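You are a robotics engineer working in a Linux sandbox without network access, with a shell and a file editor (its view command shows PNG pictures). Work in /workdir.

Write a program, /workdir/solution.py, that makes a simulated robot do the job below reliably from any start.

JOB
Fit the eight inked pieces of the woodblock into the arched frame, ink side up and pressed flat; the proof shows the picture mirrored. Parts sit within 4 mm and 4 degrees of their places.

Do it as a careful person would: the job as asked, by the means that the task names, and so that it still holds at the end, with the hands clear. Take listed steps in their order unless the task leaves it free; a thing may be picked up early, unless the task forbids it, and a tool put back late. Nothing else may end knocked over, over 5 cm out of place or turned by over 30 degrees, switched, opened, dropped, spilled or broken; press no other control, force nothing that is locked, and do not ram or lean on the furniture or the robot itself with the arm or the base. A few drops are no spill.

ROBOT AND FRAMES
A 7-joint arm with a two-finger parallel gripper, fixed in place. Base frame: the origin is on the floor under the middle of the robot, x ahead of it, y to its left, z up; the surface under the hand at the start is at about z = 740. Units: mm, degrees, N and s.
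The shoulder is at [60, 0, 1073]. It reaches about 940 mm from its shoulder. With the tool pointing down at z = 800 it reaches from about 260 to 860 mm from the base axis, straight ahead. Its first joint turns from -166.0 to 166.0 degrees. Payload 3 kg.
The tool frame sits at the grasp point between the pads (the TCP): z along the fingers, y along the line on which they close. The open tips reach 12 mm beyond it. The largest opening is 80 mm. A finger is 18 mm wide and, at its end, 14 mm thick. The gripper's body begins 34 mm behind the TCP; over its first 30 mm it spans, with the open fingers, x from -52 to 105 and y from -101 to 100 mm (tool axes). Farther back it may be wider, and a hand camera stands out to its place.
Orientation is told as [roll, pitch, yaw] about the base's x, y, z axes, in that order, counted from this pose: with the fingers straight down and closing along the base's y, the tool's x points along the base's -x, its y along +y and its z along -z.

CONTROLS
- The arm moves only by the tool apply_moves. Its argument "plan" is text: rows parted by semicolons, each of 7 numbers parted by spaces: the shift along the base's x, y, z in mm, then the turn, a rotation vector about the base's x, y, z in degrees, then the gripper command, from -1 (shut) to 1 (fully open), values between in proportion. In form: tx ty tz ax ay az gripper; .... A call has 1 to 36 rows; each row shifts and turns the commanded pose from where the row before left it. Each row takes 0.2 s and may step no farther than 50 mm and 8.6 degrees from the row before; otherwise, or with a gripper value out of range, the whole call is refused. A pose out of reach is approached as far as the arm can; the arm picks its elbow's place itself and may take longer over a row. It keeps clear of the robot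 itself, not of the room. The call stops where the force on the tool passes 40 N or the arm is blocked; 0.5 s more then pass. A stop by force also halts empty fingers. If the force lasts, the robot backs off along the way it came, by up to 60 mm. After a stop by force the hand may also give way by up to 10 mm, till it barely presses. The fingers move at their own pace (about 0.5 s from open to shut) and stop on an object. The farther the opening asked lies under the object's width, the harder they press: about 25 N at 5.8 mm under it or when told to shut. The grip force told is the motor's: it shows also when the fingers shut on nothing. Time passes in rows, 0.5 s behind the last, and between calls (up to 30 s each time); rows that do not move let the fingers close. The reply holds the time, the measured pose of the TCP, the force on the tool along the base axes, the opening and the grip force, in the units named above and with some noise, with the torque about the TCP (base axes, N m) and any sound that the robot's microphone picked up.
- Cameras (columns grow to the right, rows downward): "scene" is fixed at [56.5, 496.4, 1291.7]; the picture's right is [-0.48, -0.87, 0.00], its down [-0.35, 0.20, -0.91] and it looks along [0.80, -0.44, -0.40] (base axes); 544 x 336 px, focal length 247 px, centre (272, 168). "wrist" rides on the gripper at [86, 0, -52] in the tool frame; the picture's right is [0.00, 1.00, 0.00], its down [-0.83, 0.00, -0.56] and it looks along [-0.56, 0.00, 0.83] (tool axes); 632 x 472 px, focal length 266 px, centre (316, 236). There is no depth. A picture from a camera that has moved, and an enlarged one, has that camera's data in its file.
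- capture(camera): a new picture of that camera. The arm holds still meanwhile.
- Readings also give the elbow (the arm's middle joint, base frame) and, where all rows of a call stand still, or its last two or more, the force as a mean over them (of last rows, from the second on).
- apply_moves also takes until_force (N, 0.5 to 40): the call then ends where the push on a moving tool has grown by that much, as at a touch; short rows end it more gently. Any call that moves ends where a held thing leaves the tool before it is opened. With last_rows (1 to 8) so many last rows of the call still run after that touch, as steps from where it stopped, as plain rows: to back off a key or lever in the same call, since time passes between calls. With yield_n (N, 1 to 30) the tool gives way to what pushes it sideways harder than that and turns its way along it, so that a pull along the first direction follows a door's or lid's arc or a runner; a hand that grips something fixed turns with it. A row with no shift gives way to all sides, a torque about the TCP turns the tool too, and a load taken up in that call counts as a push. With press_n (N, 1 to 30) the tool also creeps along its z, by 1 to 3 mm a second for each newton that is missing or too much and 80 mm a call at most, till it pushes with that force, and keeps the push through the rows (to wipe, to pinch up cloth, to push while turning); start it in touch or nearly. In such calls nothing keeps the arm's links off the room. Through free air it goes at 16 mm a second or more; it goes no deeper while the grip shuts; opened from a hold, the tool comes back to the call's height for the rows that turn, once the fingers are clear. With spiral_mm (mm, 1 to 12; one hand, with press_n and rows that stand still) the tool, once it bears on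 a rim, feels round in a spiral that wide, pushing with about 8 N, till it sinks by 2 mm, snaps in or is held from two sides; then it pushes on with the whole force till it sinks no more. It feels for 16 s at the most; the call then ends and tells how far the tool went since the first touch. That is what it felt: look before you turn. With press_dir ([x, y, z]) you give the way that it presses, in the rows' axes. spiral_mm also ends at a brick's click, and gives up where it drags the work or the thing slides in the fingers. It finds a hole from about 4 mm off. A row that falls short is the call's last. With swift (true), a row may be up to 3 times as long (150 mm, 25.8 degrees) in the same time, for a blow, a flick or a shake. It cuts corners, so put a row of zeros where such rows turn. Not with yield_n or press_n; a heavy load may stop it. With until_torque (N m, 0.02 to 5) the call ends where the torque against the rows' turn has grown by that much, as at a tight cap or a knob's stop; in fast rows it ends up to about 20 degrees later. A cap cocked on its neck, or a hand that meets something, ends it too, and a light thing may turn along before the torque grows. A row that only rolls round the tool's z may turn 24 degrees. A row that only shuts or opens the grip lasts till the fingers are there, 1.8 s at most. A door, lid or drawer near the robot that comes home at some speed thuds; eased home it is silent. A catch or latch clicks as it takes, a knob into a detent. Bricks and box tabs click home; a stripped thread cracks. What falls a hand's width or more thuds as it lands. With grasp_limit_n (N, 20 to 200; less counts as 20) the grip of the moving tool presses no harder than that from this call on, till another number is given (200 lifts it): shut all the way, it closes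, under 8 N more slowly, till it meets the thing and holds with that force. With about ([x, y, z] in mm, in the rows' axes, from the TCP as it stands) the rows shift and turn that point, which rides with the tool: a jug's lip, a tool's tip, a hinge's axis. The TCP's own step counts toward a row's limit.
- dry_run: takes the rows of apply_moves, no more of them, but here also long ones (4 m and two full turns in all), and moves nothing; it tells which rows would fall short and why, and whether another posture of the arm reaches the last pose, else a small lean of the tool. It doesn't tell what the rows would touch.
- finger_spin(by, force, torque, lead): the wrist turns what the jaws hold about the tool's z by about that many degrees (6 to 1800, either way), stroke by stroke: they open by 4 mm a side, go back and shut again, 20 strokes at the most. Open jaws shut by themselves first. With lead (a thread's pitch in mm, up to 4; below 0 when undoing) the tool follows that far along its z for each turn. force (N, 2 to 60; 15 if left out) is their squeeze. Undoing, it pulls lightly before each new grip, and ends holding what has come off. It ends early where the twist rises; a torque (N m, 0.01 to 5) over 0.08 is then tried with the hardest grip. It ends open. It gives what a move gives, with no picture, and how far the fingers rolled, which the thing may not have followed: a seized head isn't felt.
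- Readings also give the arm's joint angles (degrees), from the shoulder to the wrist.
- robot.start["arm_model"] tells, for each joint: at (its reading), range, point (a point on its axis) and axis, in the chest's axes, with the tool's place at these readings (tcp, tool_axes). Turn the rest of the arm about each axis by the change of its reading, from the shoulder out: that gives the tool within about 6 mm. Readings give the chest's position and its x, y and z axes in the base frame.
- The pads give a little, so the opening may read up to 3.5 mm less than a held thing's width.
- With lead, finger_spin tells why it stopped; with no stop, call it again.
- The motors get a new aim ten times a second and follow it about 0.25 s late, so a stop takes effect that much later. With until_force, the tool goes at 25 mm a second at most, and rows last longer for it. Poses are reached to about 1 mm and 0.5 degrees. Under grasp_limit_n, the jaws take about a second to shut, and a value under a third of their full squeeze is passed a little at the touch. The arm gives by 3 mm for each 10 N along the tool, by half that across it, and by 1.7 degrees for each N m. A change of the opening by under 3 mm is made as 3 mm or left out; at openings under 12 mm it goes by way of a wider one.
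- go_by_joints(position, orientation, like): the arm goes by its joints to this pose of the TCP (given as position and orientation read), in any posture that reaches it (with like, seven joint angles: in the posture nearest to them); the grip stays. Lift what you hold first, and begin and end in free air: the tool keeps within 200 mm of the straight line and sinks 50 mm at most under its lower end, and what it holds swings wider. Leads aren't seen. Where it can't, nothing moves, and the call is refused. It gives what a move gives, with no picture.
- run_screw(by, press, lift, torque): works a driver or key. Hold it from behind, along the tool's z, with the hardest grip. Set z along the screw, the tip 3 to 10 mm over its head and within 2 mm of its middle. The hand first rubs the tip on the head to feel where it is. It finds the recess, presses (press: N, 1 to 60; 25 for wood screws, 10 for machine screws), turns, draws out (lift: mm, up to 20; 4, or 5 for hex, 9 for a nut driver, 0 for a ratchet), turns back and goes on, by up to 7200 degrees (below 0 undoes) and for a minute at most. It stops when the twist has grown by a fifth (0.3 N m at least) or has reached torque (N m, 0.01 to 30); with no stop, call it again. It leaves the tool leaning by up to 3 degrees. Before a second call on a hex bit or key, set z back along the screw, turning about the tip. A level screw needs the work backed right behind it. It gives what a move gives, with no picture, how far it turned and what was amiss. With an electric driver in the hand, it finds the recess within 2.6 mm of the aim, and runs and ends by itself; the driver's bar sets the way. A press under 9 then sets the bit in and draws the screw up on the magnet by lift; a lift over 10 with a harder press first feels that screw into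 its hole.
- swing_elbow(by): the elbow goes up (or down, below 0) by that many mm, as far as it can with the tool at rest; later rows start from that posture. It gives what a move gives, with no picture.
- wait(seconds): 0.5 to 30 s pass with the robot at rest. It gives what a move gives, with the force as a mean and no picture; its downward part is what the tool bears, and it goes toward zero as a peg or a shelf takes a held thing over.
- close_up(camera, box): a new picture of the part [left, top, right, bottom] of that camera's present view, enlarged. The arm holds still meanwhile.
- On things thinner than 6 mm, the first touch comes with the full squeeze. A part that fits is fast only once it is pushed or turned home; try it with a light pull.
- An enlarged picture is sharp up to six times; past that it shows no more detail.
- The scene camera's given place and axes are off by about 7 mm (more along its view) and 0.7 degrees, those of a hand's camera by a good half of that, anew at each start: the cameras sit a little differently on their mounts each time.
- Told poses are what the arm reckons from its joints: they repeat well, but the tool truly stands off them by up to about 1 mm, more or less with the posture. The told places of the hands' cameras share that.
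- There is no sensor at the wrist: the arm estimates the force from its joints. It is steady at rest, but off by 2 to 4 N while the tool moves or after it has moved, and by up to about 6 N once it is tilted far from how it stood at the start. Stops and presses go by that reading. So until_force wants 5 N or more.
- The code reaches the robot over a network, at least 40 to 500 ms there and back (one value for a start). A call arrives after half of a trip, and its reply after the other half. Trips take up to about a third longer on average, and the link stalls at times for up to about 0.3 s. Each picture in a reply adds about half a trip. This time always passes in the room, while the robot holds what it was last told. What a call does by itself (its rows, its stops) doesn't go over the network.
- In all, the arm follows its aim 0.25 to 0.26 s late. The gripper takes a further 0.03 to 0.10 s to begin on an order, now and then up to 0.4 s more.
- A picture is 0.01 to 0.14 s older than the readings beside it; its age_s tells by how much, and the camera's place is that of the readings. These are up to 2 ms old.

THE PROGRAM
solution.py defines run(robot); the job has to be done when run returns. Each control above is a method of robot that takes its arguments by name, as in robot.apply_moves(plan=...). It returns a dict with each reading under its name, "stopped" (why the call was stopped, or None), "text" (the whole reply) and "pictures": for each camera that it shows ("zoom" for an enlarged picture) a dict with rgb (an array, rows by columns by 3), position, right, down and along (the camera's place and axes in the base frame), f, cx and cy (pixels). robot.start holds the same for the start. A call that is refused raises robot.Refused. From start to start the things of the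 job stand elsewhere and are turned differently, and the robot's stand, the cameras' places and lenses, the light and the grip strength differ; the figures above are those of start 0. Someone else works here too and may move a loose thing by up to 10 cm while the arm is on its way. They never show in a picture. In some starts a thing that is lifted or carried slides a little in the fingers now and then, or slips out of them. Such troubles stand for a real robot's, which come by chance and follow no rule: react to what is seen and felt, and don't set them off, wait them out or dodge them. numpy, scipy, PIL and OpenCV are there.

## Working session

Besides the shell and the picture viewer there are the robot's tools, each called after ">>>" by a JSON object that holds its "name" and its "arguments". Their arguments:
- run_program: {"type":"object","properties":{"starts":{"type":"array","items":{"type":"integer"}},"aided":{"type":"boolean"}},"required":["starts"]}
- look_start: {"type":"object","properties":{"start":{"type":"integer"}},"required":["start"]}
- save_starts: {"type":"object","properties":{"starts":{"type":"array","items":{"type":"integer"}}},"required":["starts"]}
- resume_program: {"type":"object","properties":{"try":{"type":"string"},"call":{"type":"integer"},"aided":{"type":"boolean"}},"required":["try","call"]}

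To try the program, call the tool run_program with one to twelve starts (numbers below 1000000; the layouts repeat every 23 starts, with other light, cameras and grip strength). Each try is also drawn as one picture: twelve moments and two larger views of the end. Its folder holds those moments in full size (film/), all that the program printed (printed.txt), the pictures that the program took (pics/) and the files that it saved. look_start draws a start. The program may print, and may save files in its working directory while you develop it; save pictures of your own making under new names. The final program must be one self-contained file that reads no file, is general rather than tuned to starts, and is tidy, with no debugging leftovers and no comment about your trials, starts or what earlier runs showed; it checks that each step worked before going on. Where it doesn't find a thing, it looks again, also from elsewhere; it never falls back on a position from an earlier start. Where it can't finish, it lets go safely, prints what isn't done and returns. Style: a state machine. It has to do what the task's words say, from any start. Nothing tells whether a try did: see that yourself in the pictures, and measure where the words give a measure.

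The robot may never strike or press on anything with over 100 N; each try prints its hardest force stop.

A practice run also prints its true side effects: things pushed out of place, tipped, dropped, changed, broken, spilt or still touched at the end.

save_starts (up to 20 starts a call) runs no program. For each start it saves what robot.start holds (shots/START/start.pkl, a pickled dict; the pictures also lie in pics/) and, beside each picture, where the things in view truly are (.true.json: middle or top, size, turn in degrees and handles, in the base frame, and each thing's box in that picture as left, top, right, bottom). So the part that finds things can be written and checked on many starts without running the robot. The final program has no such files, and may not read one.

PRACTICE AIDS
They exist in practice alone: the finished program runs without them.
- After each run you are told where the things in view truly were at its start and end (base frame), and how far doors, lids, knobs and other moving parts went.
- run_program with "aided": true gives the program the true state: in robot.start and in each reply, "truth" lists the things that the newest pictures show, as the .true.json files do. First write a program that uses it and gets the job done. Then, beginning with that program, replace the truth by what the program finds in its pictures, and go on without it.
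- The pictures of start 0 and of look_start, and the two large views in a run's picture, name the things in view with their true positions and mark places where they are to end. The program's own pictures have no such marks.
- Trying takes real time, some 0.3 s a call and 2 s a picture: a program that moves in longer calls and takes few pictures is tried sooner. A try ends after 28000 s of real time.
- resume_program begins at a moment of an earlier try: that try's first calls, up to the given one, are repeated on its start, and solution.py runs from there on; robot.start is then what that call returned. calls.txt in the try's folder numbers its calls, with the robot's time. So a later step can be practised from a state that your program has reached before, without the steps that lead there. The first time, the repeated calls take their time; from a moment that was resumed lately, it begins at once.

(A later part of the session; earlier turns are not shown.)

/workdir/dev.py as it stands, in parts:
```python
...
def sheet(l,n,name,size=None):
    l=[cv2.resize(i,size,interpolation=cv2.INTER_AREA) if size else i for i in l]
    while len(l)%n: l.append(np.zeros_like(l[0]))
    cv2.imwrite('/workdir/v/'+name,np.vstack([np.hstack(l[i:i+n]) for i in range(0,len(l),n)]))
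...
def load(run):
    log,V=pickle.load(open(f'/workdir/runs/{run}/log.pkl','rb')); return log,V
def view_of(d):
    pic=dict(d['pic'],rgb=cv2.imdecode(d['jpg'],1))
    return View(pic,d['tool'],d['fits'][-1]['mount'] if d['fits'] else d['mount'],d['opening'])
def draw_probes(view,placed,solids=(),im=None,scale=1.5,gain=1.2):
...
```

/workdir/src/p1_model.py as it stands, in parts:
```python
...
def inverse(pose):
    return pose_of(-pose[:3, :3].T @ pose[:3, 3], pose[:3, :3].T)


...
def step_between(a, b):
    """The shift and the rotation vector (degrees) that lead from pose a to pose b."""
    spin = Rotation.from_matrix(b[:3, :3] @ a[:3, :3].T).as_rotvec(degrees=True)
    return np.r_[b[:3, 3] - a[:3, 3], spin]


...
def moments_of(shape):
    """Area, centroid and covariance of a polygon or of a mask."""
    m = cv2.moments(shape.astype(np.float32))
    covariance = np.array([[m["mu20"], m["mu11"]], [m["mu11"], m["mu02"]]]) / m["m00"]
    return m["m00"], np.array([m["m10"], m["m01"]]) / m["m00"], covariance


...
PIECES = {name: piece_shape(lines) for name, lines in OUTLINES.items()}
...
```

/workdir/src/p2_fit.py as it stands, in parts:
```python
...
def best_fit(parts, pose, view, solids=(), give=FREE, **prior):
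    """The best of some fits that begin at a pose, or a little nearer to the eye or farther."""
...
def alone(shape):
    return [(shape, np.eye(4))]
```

View /workdir/v/a.png

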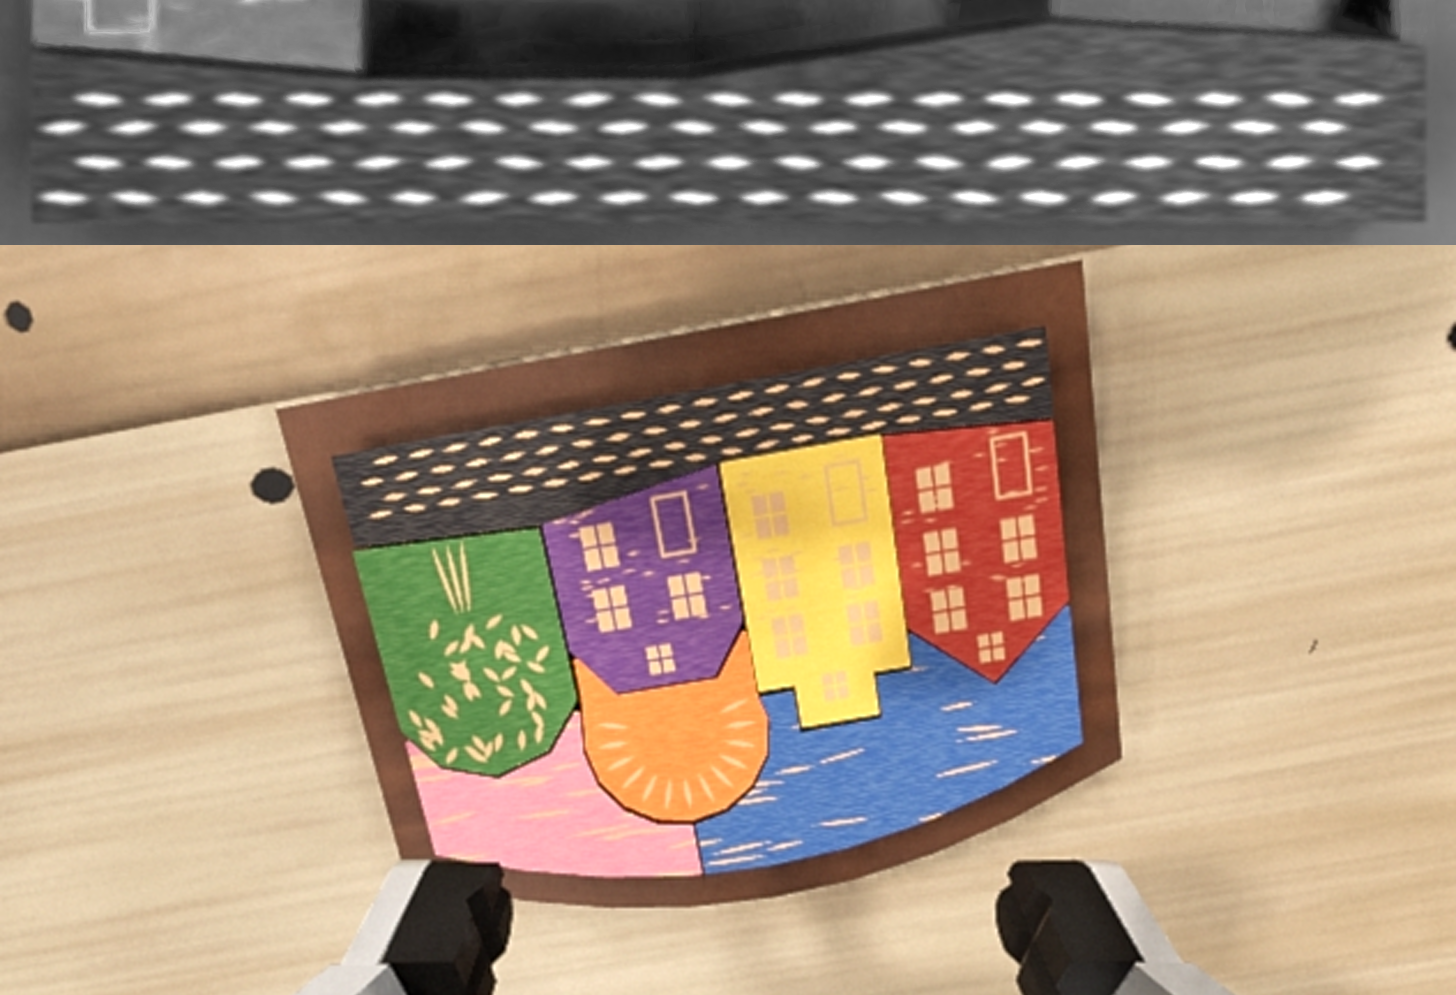

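```bash
cd /workdir && cat > t25.py <<'EOF'
from dev import *
m=np.load('street_mean.npy')
mask=m>2.0
lab,n=ndimage.label(mask)
r=[]
for i in range(1,n+1):
    a=(lab==i)
    if a.sum()<100 or a.sum()>600: continue
    A,c,cov=moments_of(a*(m-1.5))
    r.append((-104+c[0]/7,32-c[1]/7,a.sum()/49,*(np.sqrt(np.linalg.eigvalsh(cov))/7),np.degrees(.5*np.arctan2(-2*cov[0,1],cov[0,0]-cov[1,1]))))
r=np.array(r)
for y in (3.5,8.5,13.5,17.5):
    q=r[abs(r[:,1]-y)<1.5]; q=q[q[:,0].argsort()]
    print(y,len(q)); print(q[:,0]); print(q[:,1]); print(q[:,5].round(0)); print(q[:,2:5].mean(0))
EOF
python t25.py; cat runs/011_start13/trace.txt | grep -v '     mv' | cut -c1-330 | head -90
```

```text
3.5 19
[-94.98 -84.89 -74.92 -64.87 -54.95 -44.97 -34.92 -24.95 -14.94  -4.98   5.05  15.11  25.05  35.13  45.06  55.12  65.11  75.04  85.1 ]
[3.81 3.81 3.8  3.81 3.84 3.82 3.83 3.83 3.83 3.81 3.85 3.84 3.87 3.84 3.85 3.84 3.87 3.86 3.87]
[-3. -5. -3. -5. -6. -3.  5.  4.  3. -3.  2. -3. -5. -5. -3.  5.  5.  3.  4.]
[6.7  0.34 1.32]
8.5 19
[-89.95 -79.93 -69.93 -59.92 -49.9  -39.98 -29.98 -19.9   -9.94   0.08  10.01  20.01  30.06  40.1   50.07  60.07  70.09  80.13  90.05]
[8.82 8.84 8.84 8.84 8.84 8.83 8.83 8.84 8.84 8.82 8.85 8.85 8.85 8.83 8.87 8.86 8.88 8.89 8.9 ]
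[-3. -4.  3.  3.  5.  5. -5.  2.  3. -0. -5.  0. -5.  5.  5.  2. -3.  4.  2.]
[6.67 0.34 1.3 ]
13.5 19
[-94.98 -84.98 -74.93 -64.91 -54.95 -44.93 -34.98 -24.99 -14.92  -4.96   5.1   15.03  25.11  35.18  45.02  55.03  65.09  75.06  85.07]
[13.84 13.85 13.84 13.85 13.86 13.82 13.87 13.86 13.86 13.85 13.86 13.86 13.87 13.87 13.87 13.89 13.89 13.92 13.91]
[ 5.  5.  0. -3.  2. -2. -5. -3.  3. -5. -5.  3. -3.  3. -2. -3.  5. -3. -2.]
[6.54 0.34 1.29]
17.5 19
[-89.94 -79.91 -69.92 -59.93 -49.96 -39.97 -29.94 -19.95  -9.95   0.07  10.01  20.08  30.09  40.08  50.09  60.13  70.04  80.06  90.03]
[17.85 17.87 17.85 17.87 17.87 17.84 17.86 17.86 17.85 17.86 17.88 17.88 17.88 17.89 17.86 17.88 17.92 17.89 17.91]
[-4.  4. -4. -4.  4. -3.  2.  5. -5. -5. -3.  4.  4. -3. -4. -5. -2. -5.  3.]
[6.73 0.33 1.34]
[5] find_frame None -> feel_floor #0(fram 0.98/1.00) frame [571.04,-99.96,775.24] mount [87.2,-0.3,-50.]
[14] feel_floor None -> calibrate frame [571.04,-99.96,771.9] mount [87.2,-0.3,-50.]
[30] calibrate None -> find_pieces #1(fram 0.92/0.98) #2(fram 0.83/1.00) #3(fram 0.81/1.00) #4(fram 0.82/1.00) frame [567.89,-100.34,771.9] mount [88.21,-0.79,-46.01]
[107] find_pieces None -> choose #5 #6(stre 0.82/1.00) #7(gabl 0.92/0.95) #8(tree 0.94/1.00) #9(step 0.52/0.91) #10(low  0.97/1.00) #11(day  0.97/0.98) #12(even 0.96/0.99) #13(sun 0.95/0.91) #14 #15(step 0.48/0.99) #16(step 0.99/0.35) #17(step 0.30/0.99) #18 #19 #20(step 0.56/0.91) #21(step 0.99/0.42) #22 #23 #24 #25 #26(step 0.
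[113] approach street -> close_in #27(stre 0.91/0.99) piece [499.25,159.55,773.68] tilt 0 r 467 grasp [-22.,-1.8,3.] hd 0 lean 0 roll 0 w 20 c 0.1
[115] close_in street -> take #28(stre 0.95/0.98)
[120] take street -> carry
[126] carry street -> align #29(stre 0.99/0.50) inhand [0.58,-0.19,-0.39,-0.03,-0.02,-0.03] w 19.5
[130] align street -> align #30(stre 0.98/0.50)(fram 0.98/0.46) err [-0.94,0.52,-10.34,0.17,-0.26,-0.3] fr [567.73,-99.88,-89.72]
[130] align street -> lower #31(stre 0.98/0.50)(fram 0.98/0.41) err [0.22,0.36,-0.4,-0.16,0.03,0.14] fr [567.84,-99.6,-89.68]
[136] lower street -> let_go
[139] let_go street -> check
[142] check street -> choose #32(fram 0.98/0.78)(stre 0.79/1.00 i0.79) fr [567.76,-100.04,-89.8] off st[0.,-0.3,-0.]
[162] press street -> choose
[165] approach gabled house -> close_in #33(gabl 0.97/1.00) piece [584.98,297.84,770.32] tilt 13 r 604 grasp [-0.25,0.,3.] hd -90 lean 0 roll 0 w 47 c -2.8
[167] close_in gabled house -> take #34(gabl 0.99/1.00)
[173] take gabled house -> carry
[177] carry gabled house -> align #35(gabl 0.96/0.74) inhand [0.05,-0.22,0.06,-0.17,-0.,0.14] w 46.3
[178] align gabled house -> align #36(gabl 0.98/0.74)(fram 0.84/0.35) err [0.88,0.39,-10.44,-0.05,-0.13,-0.05] fr [568.63,-99.58,-89.64]
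[178] align gabled house -> lower #37(gabl 0.99/0.74)(fram 0.82/0.30) err [0.16,-0.31,0.25,-0.04,-0.12,-0.05] fr [568.58,-99.6,-89.74]
[185] lower gabled house -> let_go
[188] let_go gabled house -> check
[194] check gabled house -> choose #38(fram 0.86/0.84)(gabl 0.98/1.00 i0.73)(stre 0.78/0.96 i0.80) fr [567.94,-100.5,-89.74] off st[0.1,-0.3,-0.1] ga[0.5,0.1,0.1]
[202] press gabled house -> choose
[205] approach tree -> close_in #39(tree 0.97/1.00) piece [421.86,-122.61,762.09] tilt 0 r 382 grasp [-0.31,0.,3.] hd 90 lean 0 roll 0 w 53 c -2.7
[207] close_in tree -> take #40(tree 0.97/1.00)
[213] take tree -> carry
[217] carry tree -> align #41(tree 0.96/0.77) inhand [-0.09,-0.21,0.05,0.07,-0.06,-0.1] w 52.5
[218] align tree -> align #42(tree 0.90/0.77)(fram 0.88/0.48) err [-0.95,-0.67,-10.27,0.27,-0.18,-0.3] fr [567.45,-100.52,-89.65]
[218] align tree -> lower #43(tree 0.96/0.77)(fram 0.89/0.42) err [0.59,-0.04,0.08,-0.03,0.24,0.18] fr [567.47,-100.58,-89.67]
[225] lower tree -> let_go
[228] let_go tree -> check
[230] check tree -> choose #44(fram 0.87/0.83)(tree 0.90/1.00 i0.81)(gabl 0.99/1.00 i0.73)(stre 0.74/0.91 i0.79) fr [567.93,-100.14,-89.8] off st[0.1,-0.3,-0.] ga[0.5,0.2,0.] tr[0.2,-0.5,-0.2]
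[237] press tree -> choose
[240] approach stepped house -> close_in #45(step 1.00/1.00) piece [770.59,-336.,774.05] tilt 0 r 786 grasp [0.,-0.,3.] hd 90 lean 0 roll 0 w 45 c -2.8
[242] close_in stepped house -> take #46(step 1.00/1.00)
[247] take stepped house -> carry
[251] carry stepped house -> align #47(step 0.99/0.77) inhand [-0.87,-0.22,0.12,0.11,0.09,0.01] w 44.5
[256] align stepped house -> align #48(step 0.98/0.77)(fram 0.81/0.65) err [-0.11,-0.94,-10.38,-0.03,-0.21,0.33] fr [567.81,-99.96,-89.69]
[256] align stepped house -> lower #49(step 0.99/0.77)(fram 0.89/0.58) err [-0.05,-0.74,0.61,0.12,0.25,-0.15] fr [568.,-100.17,-89.71]
[262] lower stepped house -> align
[262] align stepped house -> lower #50(step 0.99/0.77)(fram 0.88/0.58) err [-0.04,-0.43,0.01,0.02,-0.03,-0.24] fr [567.98,-100.06,-89.71]
[266] lower stepped house -> let_go
[269] let_go stepped house -> check
[271] check stepped house -> choose #51(fram 0.79/0.83)(step 0.97/0.99 i0.86)(tree 0.90/1.00 i0.80)(gabl 0.79/0.89 i0.74)(stre 0.80/0.93 i0.73) fr [567.69,-100.21,-89.68] off ga[-0.1,0.4,0.2] tr[0.3,-0.4,-0.2] st[-0.2,0.5,0.5]
[288] press stepped house -> choose
[291] approach street -> close_in #52(stre 0.83/0.82) piece [509.84,-101.2,789.22] tilt 9 r 461 grasp [10.04,-0.2,3.] hd 4 lean 0 roll 0 w 25 c 3.5
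[300] close_in street -> take #53(stre 0.83/0.86)
[306] take street -> carry
[308] carry street -> align #54(stre 0.87/0.59) inhand [-6.74,-0.39,6.03,-0.13,-1.73,-0.09] w 23.1
[312] align street -> align #55(stre 0.88/0.59)(fram 0.90/0.40) err [-0.53,-0.02,-9.96,0.37,0.12,0.04] fr [567.77,-99.46,-89.72]
[312] align street -> lower #56(stre 0.87/0.58)(fram 0.89/0.37) err [0.14,-0.23,-0.27,-0.04,-0.19,0.04] fr [567.78,-99.28,-89.71]
[318] lower street -> align
[320] align street -> align #57(stre 0.87/0.59)(fram 0.88/0.36) err [0.36,-0.37,0.17,0.25,-0.18,0.13] fr [567.72,-99.34,-89.66]
[320] align street -> lower #58(stre 0.87/0.59)(fram 0.88/0.37) err [0.38,-0.42,0.35,0.07,0.22,0.14] fr [567.7,-99.43,-89.68]
[326] lower street -> align
[329] align street -> align #59(stre 0.88/0.58)(fram 0.75/0.37) err [0.61,-0.61,0.11,0.29,0.23,0.39] fr [567.9,-99.04,-89.4]
[329] align street -> lower #60(stre 0.87/0.59)(fram 0.77/0.37) err [-0.07,0.07,0.32,-0.07,-0.1,-0.14] fr [568.06,-98.91,-89.52]
[335] lower street -> put_back
[343] put_back street -> find_pieces
[353] find_pieces street -> check #61 #62(low  0.95/1.00) #63(day  0.95/0.81) #64(even 0.96/0.99) #65(sun 0.99/0.88) #66 #67(stre 0.89/0.98)
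[358] check street -> choose #68(fram 0.66/0.83)(step 0.97/0.99 i0.85)(tree 0.89/1.00 i0.81)(gabl 0.90/0.88 i0.68) fr [567.94,-99.73,-89.71] off ga[-0.,1.8,0.8] tr[0.3,0.5,0.2] st[-0.3,2.1,0.5]
[358] choose gabled house -> nudge
[366] nudge gabled house -> check
[368] check gabled house -> choose #69(fram 0.90/0.83)(step 0.97/0.99 i0.84)(tree 0.88/1.00 i0.80)(gabl 0.75/0.89 i0.67) fr [567.94,-100.15,-89.75] off ga[0.3,1.2,0.8] tr[0.2,0.6,0.3] st[-0.2,2.1,0.5]
[368] choose stepped house -> nudge
[376] nudge stepped house -> check
[378] check stepped house -> choose #70(fram 0.91/0.84)(step 0.97/0.99 i0.83)(tree 0.90/1.00 i0.81)(gabl 0.73/0.88 i0.66) fr [567.91,-100.3,-89.72] off ga[0.3,1.3,0.6] tr[0.2,0.7,0.3] st[-0.3,1.8,0.4]
[378] choose stepped house -> nudge
[387] nudge stepped house -> check
[389] check stepped house -> choose #71(fram 0.86/0.84)(step 0.97/0.99 i0.84)(tree 0.89/1.00 i0.83)(gabl 0.97/0.82 i0.64) fr [567.8,-100.32,-89.69] off tr[-0.,0.7,0.3] st[-0.1,1.4,0.3] ga[1.6,0.,4.1,0.,-0.1,0.3]
[397] press gabled house -> choose
[401] approach street -> close_in #72(stre 0.82/0.96) piece [510.4,-103.64,788.97] tilt 4 r 462 grasp [10.04,-0.2,3.] hd -176 lean 0 roll 0 w 25 c 3.5
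[408] close_in street -> approach #73(stre 0.88/0.96)
[410] approach street -> close_in #74(stre 0.80/0.96) piece [510.4,-99.69,788.28] tilt 3 r 461 grasp [10.04,-0.2,3.] hd -176 lean 0 roll 0 w 25 c 4.1
[415] close_in street -> take #75(stre 0.89/0.96)
[421] take street -> carry
[423] carry street -> align #76(stre 0.94/0.74) inhand [-0.85,-0.06,-0.12,0.27,0.,-0.4] w 23.9
[424] align street -> align #77(stre 0.97/0.74)(fram 0.79/0.47) err [0.15,-0.15,-10.03,-0.16,-0.03,0.08] fr [568.19,-100.27,-89.73]
[424] align street -> lower #78(stre 0.96/0.74)(fram 0.77/0.46) err [0.15,-0.35,0.08,-0.14,-0.05,0.1] fr [568.27,-100.45,-89.71]
[431] lower street -> let_go
[434] let_go street -> check
[438] check street -> choose #79(fram 0.73/0.84)(stre 0.80/0.92 i0.81)(gabl 0.85/0.88 i0.73)(step 0.97/0.99 i0.85)(tree 0.90/1.00 i0.80) fr [567.91,-100.17,-89.83] off tr[0.2,0.6,0.3] st[-0.3,2.,0.9] ga[0.4,1.2,0.5] st[0.2,-0.1,-0.1]
[457] press street -> choose
[457] choose stepped house -> nudge
[464] nudge stepped house -> check
[466] check stepped house -> choose #80(fram 0.78/0.87)(stre 0.85/0.88 i0.74)(gabl 0.81/0.70 i0.74)(step 0.97/0.82 i0.86)(tree 0.87/0.79 i0.82) fr [567.94,-100.35,-89.77] off tr[-0.,0.4,0.3] st[-0.2,0.6,0.7] ga[0.3,1.5,1.1]
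[466] choose gabled house -> nudge
[483] nudge gabled house -> check
[485] check gabled house -> choose #81(fram 0.87/0.74)(gabl 0.75/0.70 i0.73)(step 0.96/0.81 i0.87)(tree 0.88/0.80 i0.81) fr [567.83,-100.29,-89.74] off tr[0.1,0.5,0.3] st[-0.2,0.7,0.6] ga[0.2,0.9,1.2]
```

```bash
cd /workdir && grep -v '     mv' runs/011_start17/trace.txt | grep gabled | cut -c1-260 | head -32; grep -v '     mv' runs/011_start19/trace.txt | grep stepped | cut -c1-300 | head -24
```

```text
[151] approach gabled house -> close_in #30(gabl 0.99/1.00) piece [645.98,539.99,770.73] tilt 21 r 797 grasp [-0.25,-9.31,3.64] hd -90 lean 16 roll 4 w 47 c 5.2
[153] close_in gabled house -> take #31(gabl 0.98/1.00)
[159] take gabled house -> carry
[159] carry gabled house -> put_back #32(gabl 0.62/0.66) inhand [0.,0.,0.,0.,0.,0.] w 46.8
[168] put_back gabled house -> find_pieces
[225] find_pieces gabled house -> check #33 #34(gabl 0.96/1.00) #35(low  0.98/1.00) #36(even 0.91/1.00) #37 #38(tree 0.98/1.00) #39(step 0.93/1.00) #40(sun 0.97/1.00) #41 #42 #43 #44 #45 #46 #47(day  0.95/0.55) #48 #49 #50(day  0.98/0.95)
[231] check gabled house -> choose #51(fram 0.92/0.83)(stre 0.89/1.00 i0.73) fr [627.73,144.94,-88.85] off st[0.2,-0.4,-0.1]
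[238] approach gabled house -> close_in #52(gabl 0.99/1.00) piece [644.7,539.79,771.15] tilt 23 r 796 grasp [-0.25,-15.31,3.64] hd -90 lean 16 roll 4 w 47 c 6.5
[243] close_in gabled house -> take #53(gabl 0.93/1.00)
[249] take gabled house -> carry
[249] carry gabled house -> put_back #54(gabl 0.68/0.78) inhand [0.,0.,0.,0.,0.,0.] w 46.8
[257] put_back gabled house -> find_pieces
[312] find_pieces gabled house -> check #55 #56(gabl 0.96/1.00) #57(low  0.98/1.00) #58(even 0.91/1.00) #59 #60(tree 0.99/1.00) #61(step 0.92/1.00) #62(sun 0.98/1.00) #63 #64 #65 #66 #67 #68(day  0.94/0.58) #69 #70 #71(day  0.98/0.95)
[318] check gabled house -> choose #72(fram 0.94/0.83)(stre 0.91/1.00 i0.74) fr [627.46,144.67,-88.9] off st[0.2,-0.3,-0.1]
[325] approach gabled house -> close_in #73(gabl 0.94/1.00) piece [644.7,539.95,770.74] tilt 23 r 796 grasp [-0.25,-3.31,3.64] hd -90 lean 16 roll 7 w 47 c 7.7
[328] close_in gabled house -> take #74(gabl 0.96/1.00)
[334] take gabled house -> carry
[334] carry gabled house -> put_back #75(gabl 0.68/0.52) inhand [0.,0.,0.,0.,0.,0.] w 47.0
[340] put_back gabled house -> find_pieces
[396] find_pieces gabled house -> check #76 #77(gabl 0.93/1.00) #78(low  0.98/1.00) #79(even 0.91/1.00) #80 #81(tree 1.00/1.00) #82(step 0.91/1.00) #83(sun 0.97/1.00) #84 #85 #86 #87 #88 #89(day  0.95/0.55) #90 #91 #92(day  0.98/0.95)
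[403] check gabled house -> choose #93(fram 0.92/0.83)(stre 0.89/1.00 i0.74) fr [627.48,144.73,-88.91] off st[0.2,-0.3,-0.1]
[409] approach gabled house -> close_in #94(gabl 0.90/1.00) piece [647.14,541.41,770.22] tilt 23 r 799 grasp [-0.25,-9.31,3.64] hd -90 lean 16 roll 7 w 47 c 8.7
[413] close_in gabled house -> take #95(gabl 0.96/1.00)
[419] take gabled house -> carry
[419] carry gabled house -> put_back #96(gabl 0.59/0.73) inhand [0.,0.,0.,0.,0.,0.] w 47.2
[430] put_back gabled house -> find_pieces
[485] find_pieces gabled house -> check #97 #98(gabl 0.92/1.00) #99(low  0.98/1.00) #100(even 0.90/1.00) #101 #102(tree 1.00/1.00) #103(step 0.91/1.00) #104(sun 0.98/1.00) #105 #106 #107 #108 #109 #110(day  0.96/0.56) #111 #112 #113(day  0.98/0.95)
[492] check gabled house -> choose #114(fram 0.93/0.83)(stre 0.90/1.00 i0.75) fr [627.32,144.83,-88.89] off st[0.2,-0.3,-0.1]
[496] approach gabled house -> close_in #115(gabl 0.95/1.00) piece [644.2,538.83,770.89] tilt 26 r 795 grasp [4.58,-8.82,6.64] hd 138 lean 16 roll 0 w 69 c 7.7
[498] close_in gabled house -> take #116(gabl 0.99/1.00)
[504] take gabled house -> carry
[508] carry gabled house -> align #117(gabl 0.92/0.90) inhand [-0.35,0.37,0.7,-0.06,-0.1,-0.42] w 67.7
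[246] approach stepped house -> close_in #39(step 0.98/1.00) piece [790.09,-383.75,774.03] tilt 1 r 825 grasp [0.,-1.67,3.44] hd -90 lean 8 roll 8 w 45 c 5.3
[253] close_in stepped house -> take #40(step 0.98/0.99)
[260] take stepped house -> carry
[260] carry stepped house -> put_back #41(step 0.47/0.60) inhand [0.,0.,0.,0.,0.,0.] w 45.2
[270] put_back stepped house -> find_pieces
[292] find_pieces stepped house -> check #42 #43(step 0.99/0.99) #44(low  0.93/1.00) #45(even 0.99/0.40) #46(sun 0.96/1.00) #47 #48(even 0.95/0.92) #49 #50(day  0.96/0.95)
[298] check stepped house -> choose #51(fram 0.92/0.78)(tree 0.93/0.97 i0.81)(gabl 0.91/1.00 i0.75)(stre 0.89/0.80 i0.76) fr [621.88,-82.56,-5.15] off st[-0.,0.5,0.1] ga[0.2,0.1,-0.1] tr[0.,-0.,0.3]
[302] approach stepped house -> close_in #52(step 0.92/1.00) piece [787.28,-381.6,774.05] tilt 0 r 821 grasp [0.,-9.31,3.64] hd -90 lean 16 roll 4 w 45 c 4.0
[308] close_in stepped house -> take #53(step 0.97/0.99)
take stepped house INTERRUPTED stopped in row 4: the held thing left the tool; the commanded pose is now the measured one
[318] recover stepped house -> find_pieces
[340] find_pieces stepped house -> check #54 #55(step 0.97/0.99) #56(low  0.94/1.00) #57(even 0.99/0.46) #58(sun 0.97/1.00) #59 #60(even 0.95/0.87) #61 #62(day  0.97/0.97)
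[345] check stepped house -> choose #63(fram 0.93/0.79)(tree 0.94/0.99 i0.81)(gabl 0.93/1.00 i0.75)(stre 0.90/0.80 i0.75) fr [621.91,-82.8,-5.13] off st[0.,0.5,0.] ga[0.2,0.1,-0.1] tr[0.1,-0.1,0.3]
[350] approach stepped house -> approach #64(step 0.90/1.00) piece [789.92,-380.58,774.55] tilt 0 r 823 grasp [0.,-3.31,3.64] hd -90 lean 16 roll 4 w 45 c inf
[352] approach stepped house -> close_in #65(step 0.93/1.00) piece [790.05,-380.32,774.21] tilt 1 r 823 grasp [0.,-9.31,3.64] hd -90 lean 16 roll 4 w 45 c 4.0
[356] close_in stepped house -> take #66(step 0.97/0.99)
[363] take stepped house -> carry
[370] carry stepped house -> align #67(step 0.73/0.59) inhand [-0.4,0.46,0.64,-0.34,0.55,0.87] w 44.5
[372] align stepped house -> align #68(step 0.76/0.60)(fram 0.98/0.55) err [0.88,0.75,-9.07,-0.15,0.11,0.1] fr [622.53,-82.24,-5.09]
[372] align stepped house -> lower #69(step 0.75/0.59)(fram 0.98/0.53) err [0.14,0.4,-0.34,-0.01,0.09,0.07] fr [622.69,-82.29,-5.1]
[377] lower stepped house -> let_go
[380] let_go stepped house -> check
[384] check stepped house -> choose #70(fram 0.92/0.77)(step 1.00/1.00 i0.86)(tree 0.93/0.99 i0.81)(gabl 0.90/0.98 i0.75)(stre 0.86/0.76 i0.76) fr [622.06,-82.83,-5.08] off st[-0.,0.4,-0.] ga[0.2,0.1,-0.1] tr[0.1,-0.2,0.3] st[2.,1.9,1.9]
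[393] press stepped house -> check
```

```bash
cd /workdir && cat > t26.py <<'EOF'
from dev import *
ims=[]
for run,idx in (('011_start17',(32,54,75,96)),('011_start19',(41,67))):
    log,V=load(run)
    for i in idx:
        d=V[i]; v=view_of(d); f=d['fits'][0]; nm=f['parts'][0][0]
        r=best_fit(alone(PIECES[nm]),f['init'],v)
        loc=lambda p:inverse(v.tool)@p
        print(run,i,nm,round(max(g['match'] for g in d['fits']),2),'free',round(r.match,2),step_between(loc(f['init']),loc(r.pose)))
        ims.append(draw_probes(v,[(PIECES[nm],r.pose)],scale=1.0))
sheet(ims,3,'a.png')
EOF
python t26.py
```

```text
011_start17 32 gabled house 0.62 free 0.98 [-0.42 -0.1  -0.2  -3.9   1.39 -0.27]
011_start17 54 gabled house 0.68 free 0.95 [-0.48  0.02  0.57 -3.65  0.2  -0.28]
011_start17 75 gabled house 0.68 free 0.98 [-0.1  -0.22 -0.49 -4.92  0.94  0.05]
011_start17 96 gabled house 0.59 free 0.96 [ 0.67 -0.17 -0.24 -6.02  0.76 -0.01]
011_start19 41 stepped house 0.47 free 0.97 [-0.05 -0.53  0.23 -7.91  0.12  0.04]
011_start19 67 stepped house 0.73 free 0.98 [-0.47  0.08  0.75 -3.9   0.27  0.18]
```

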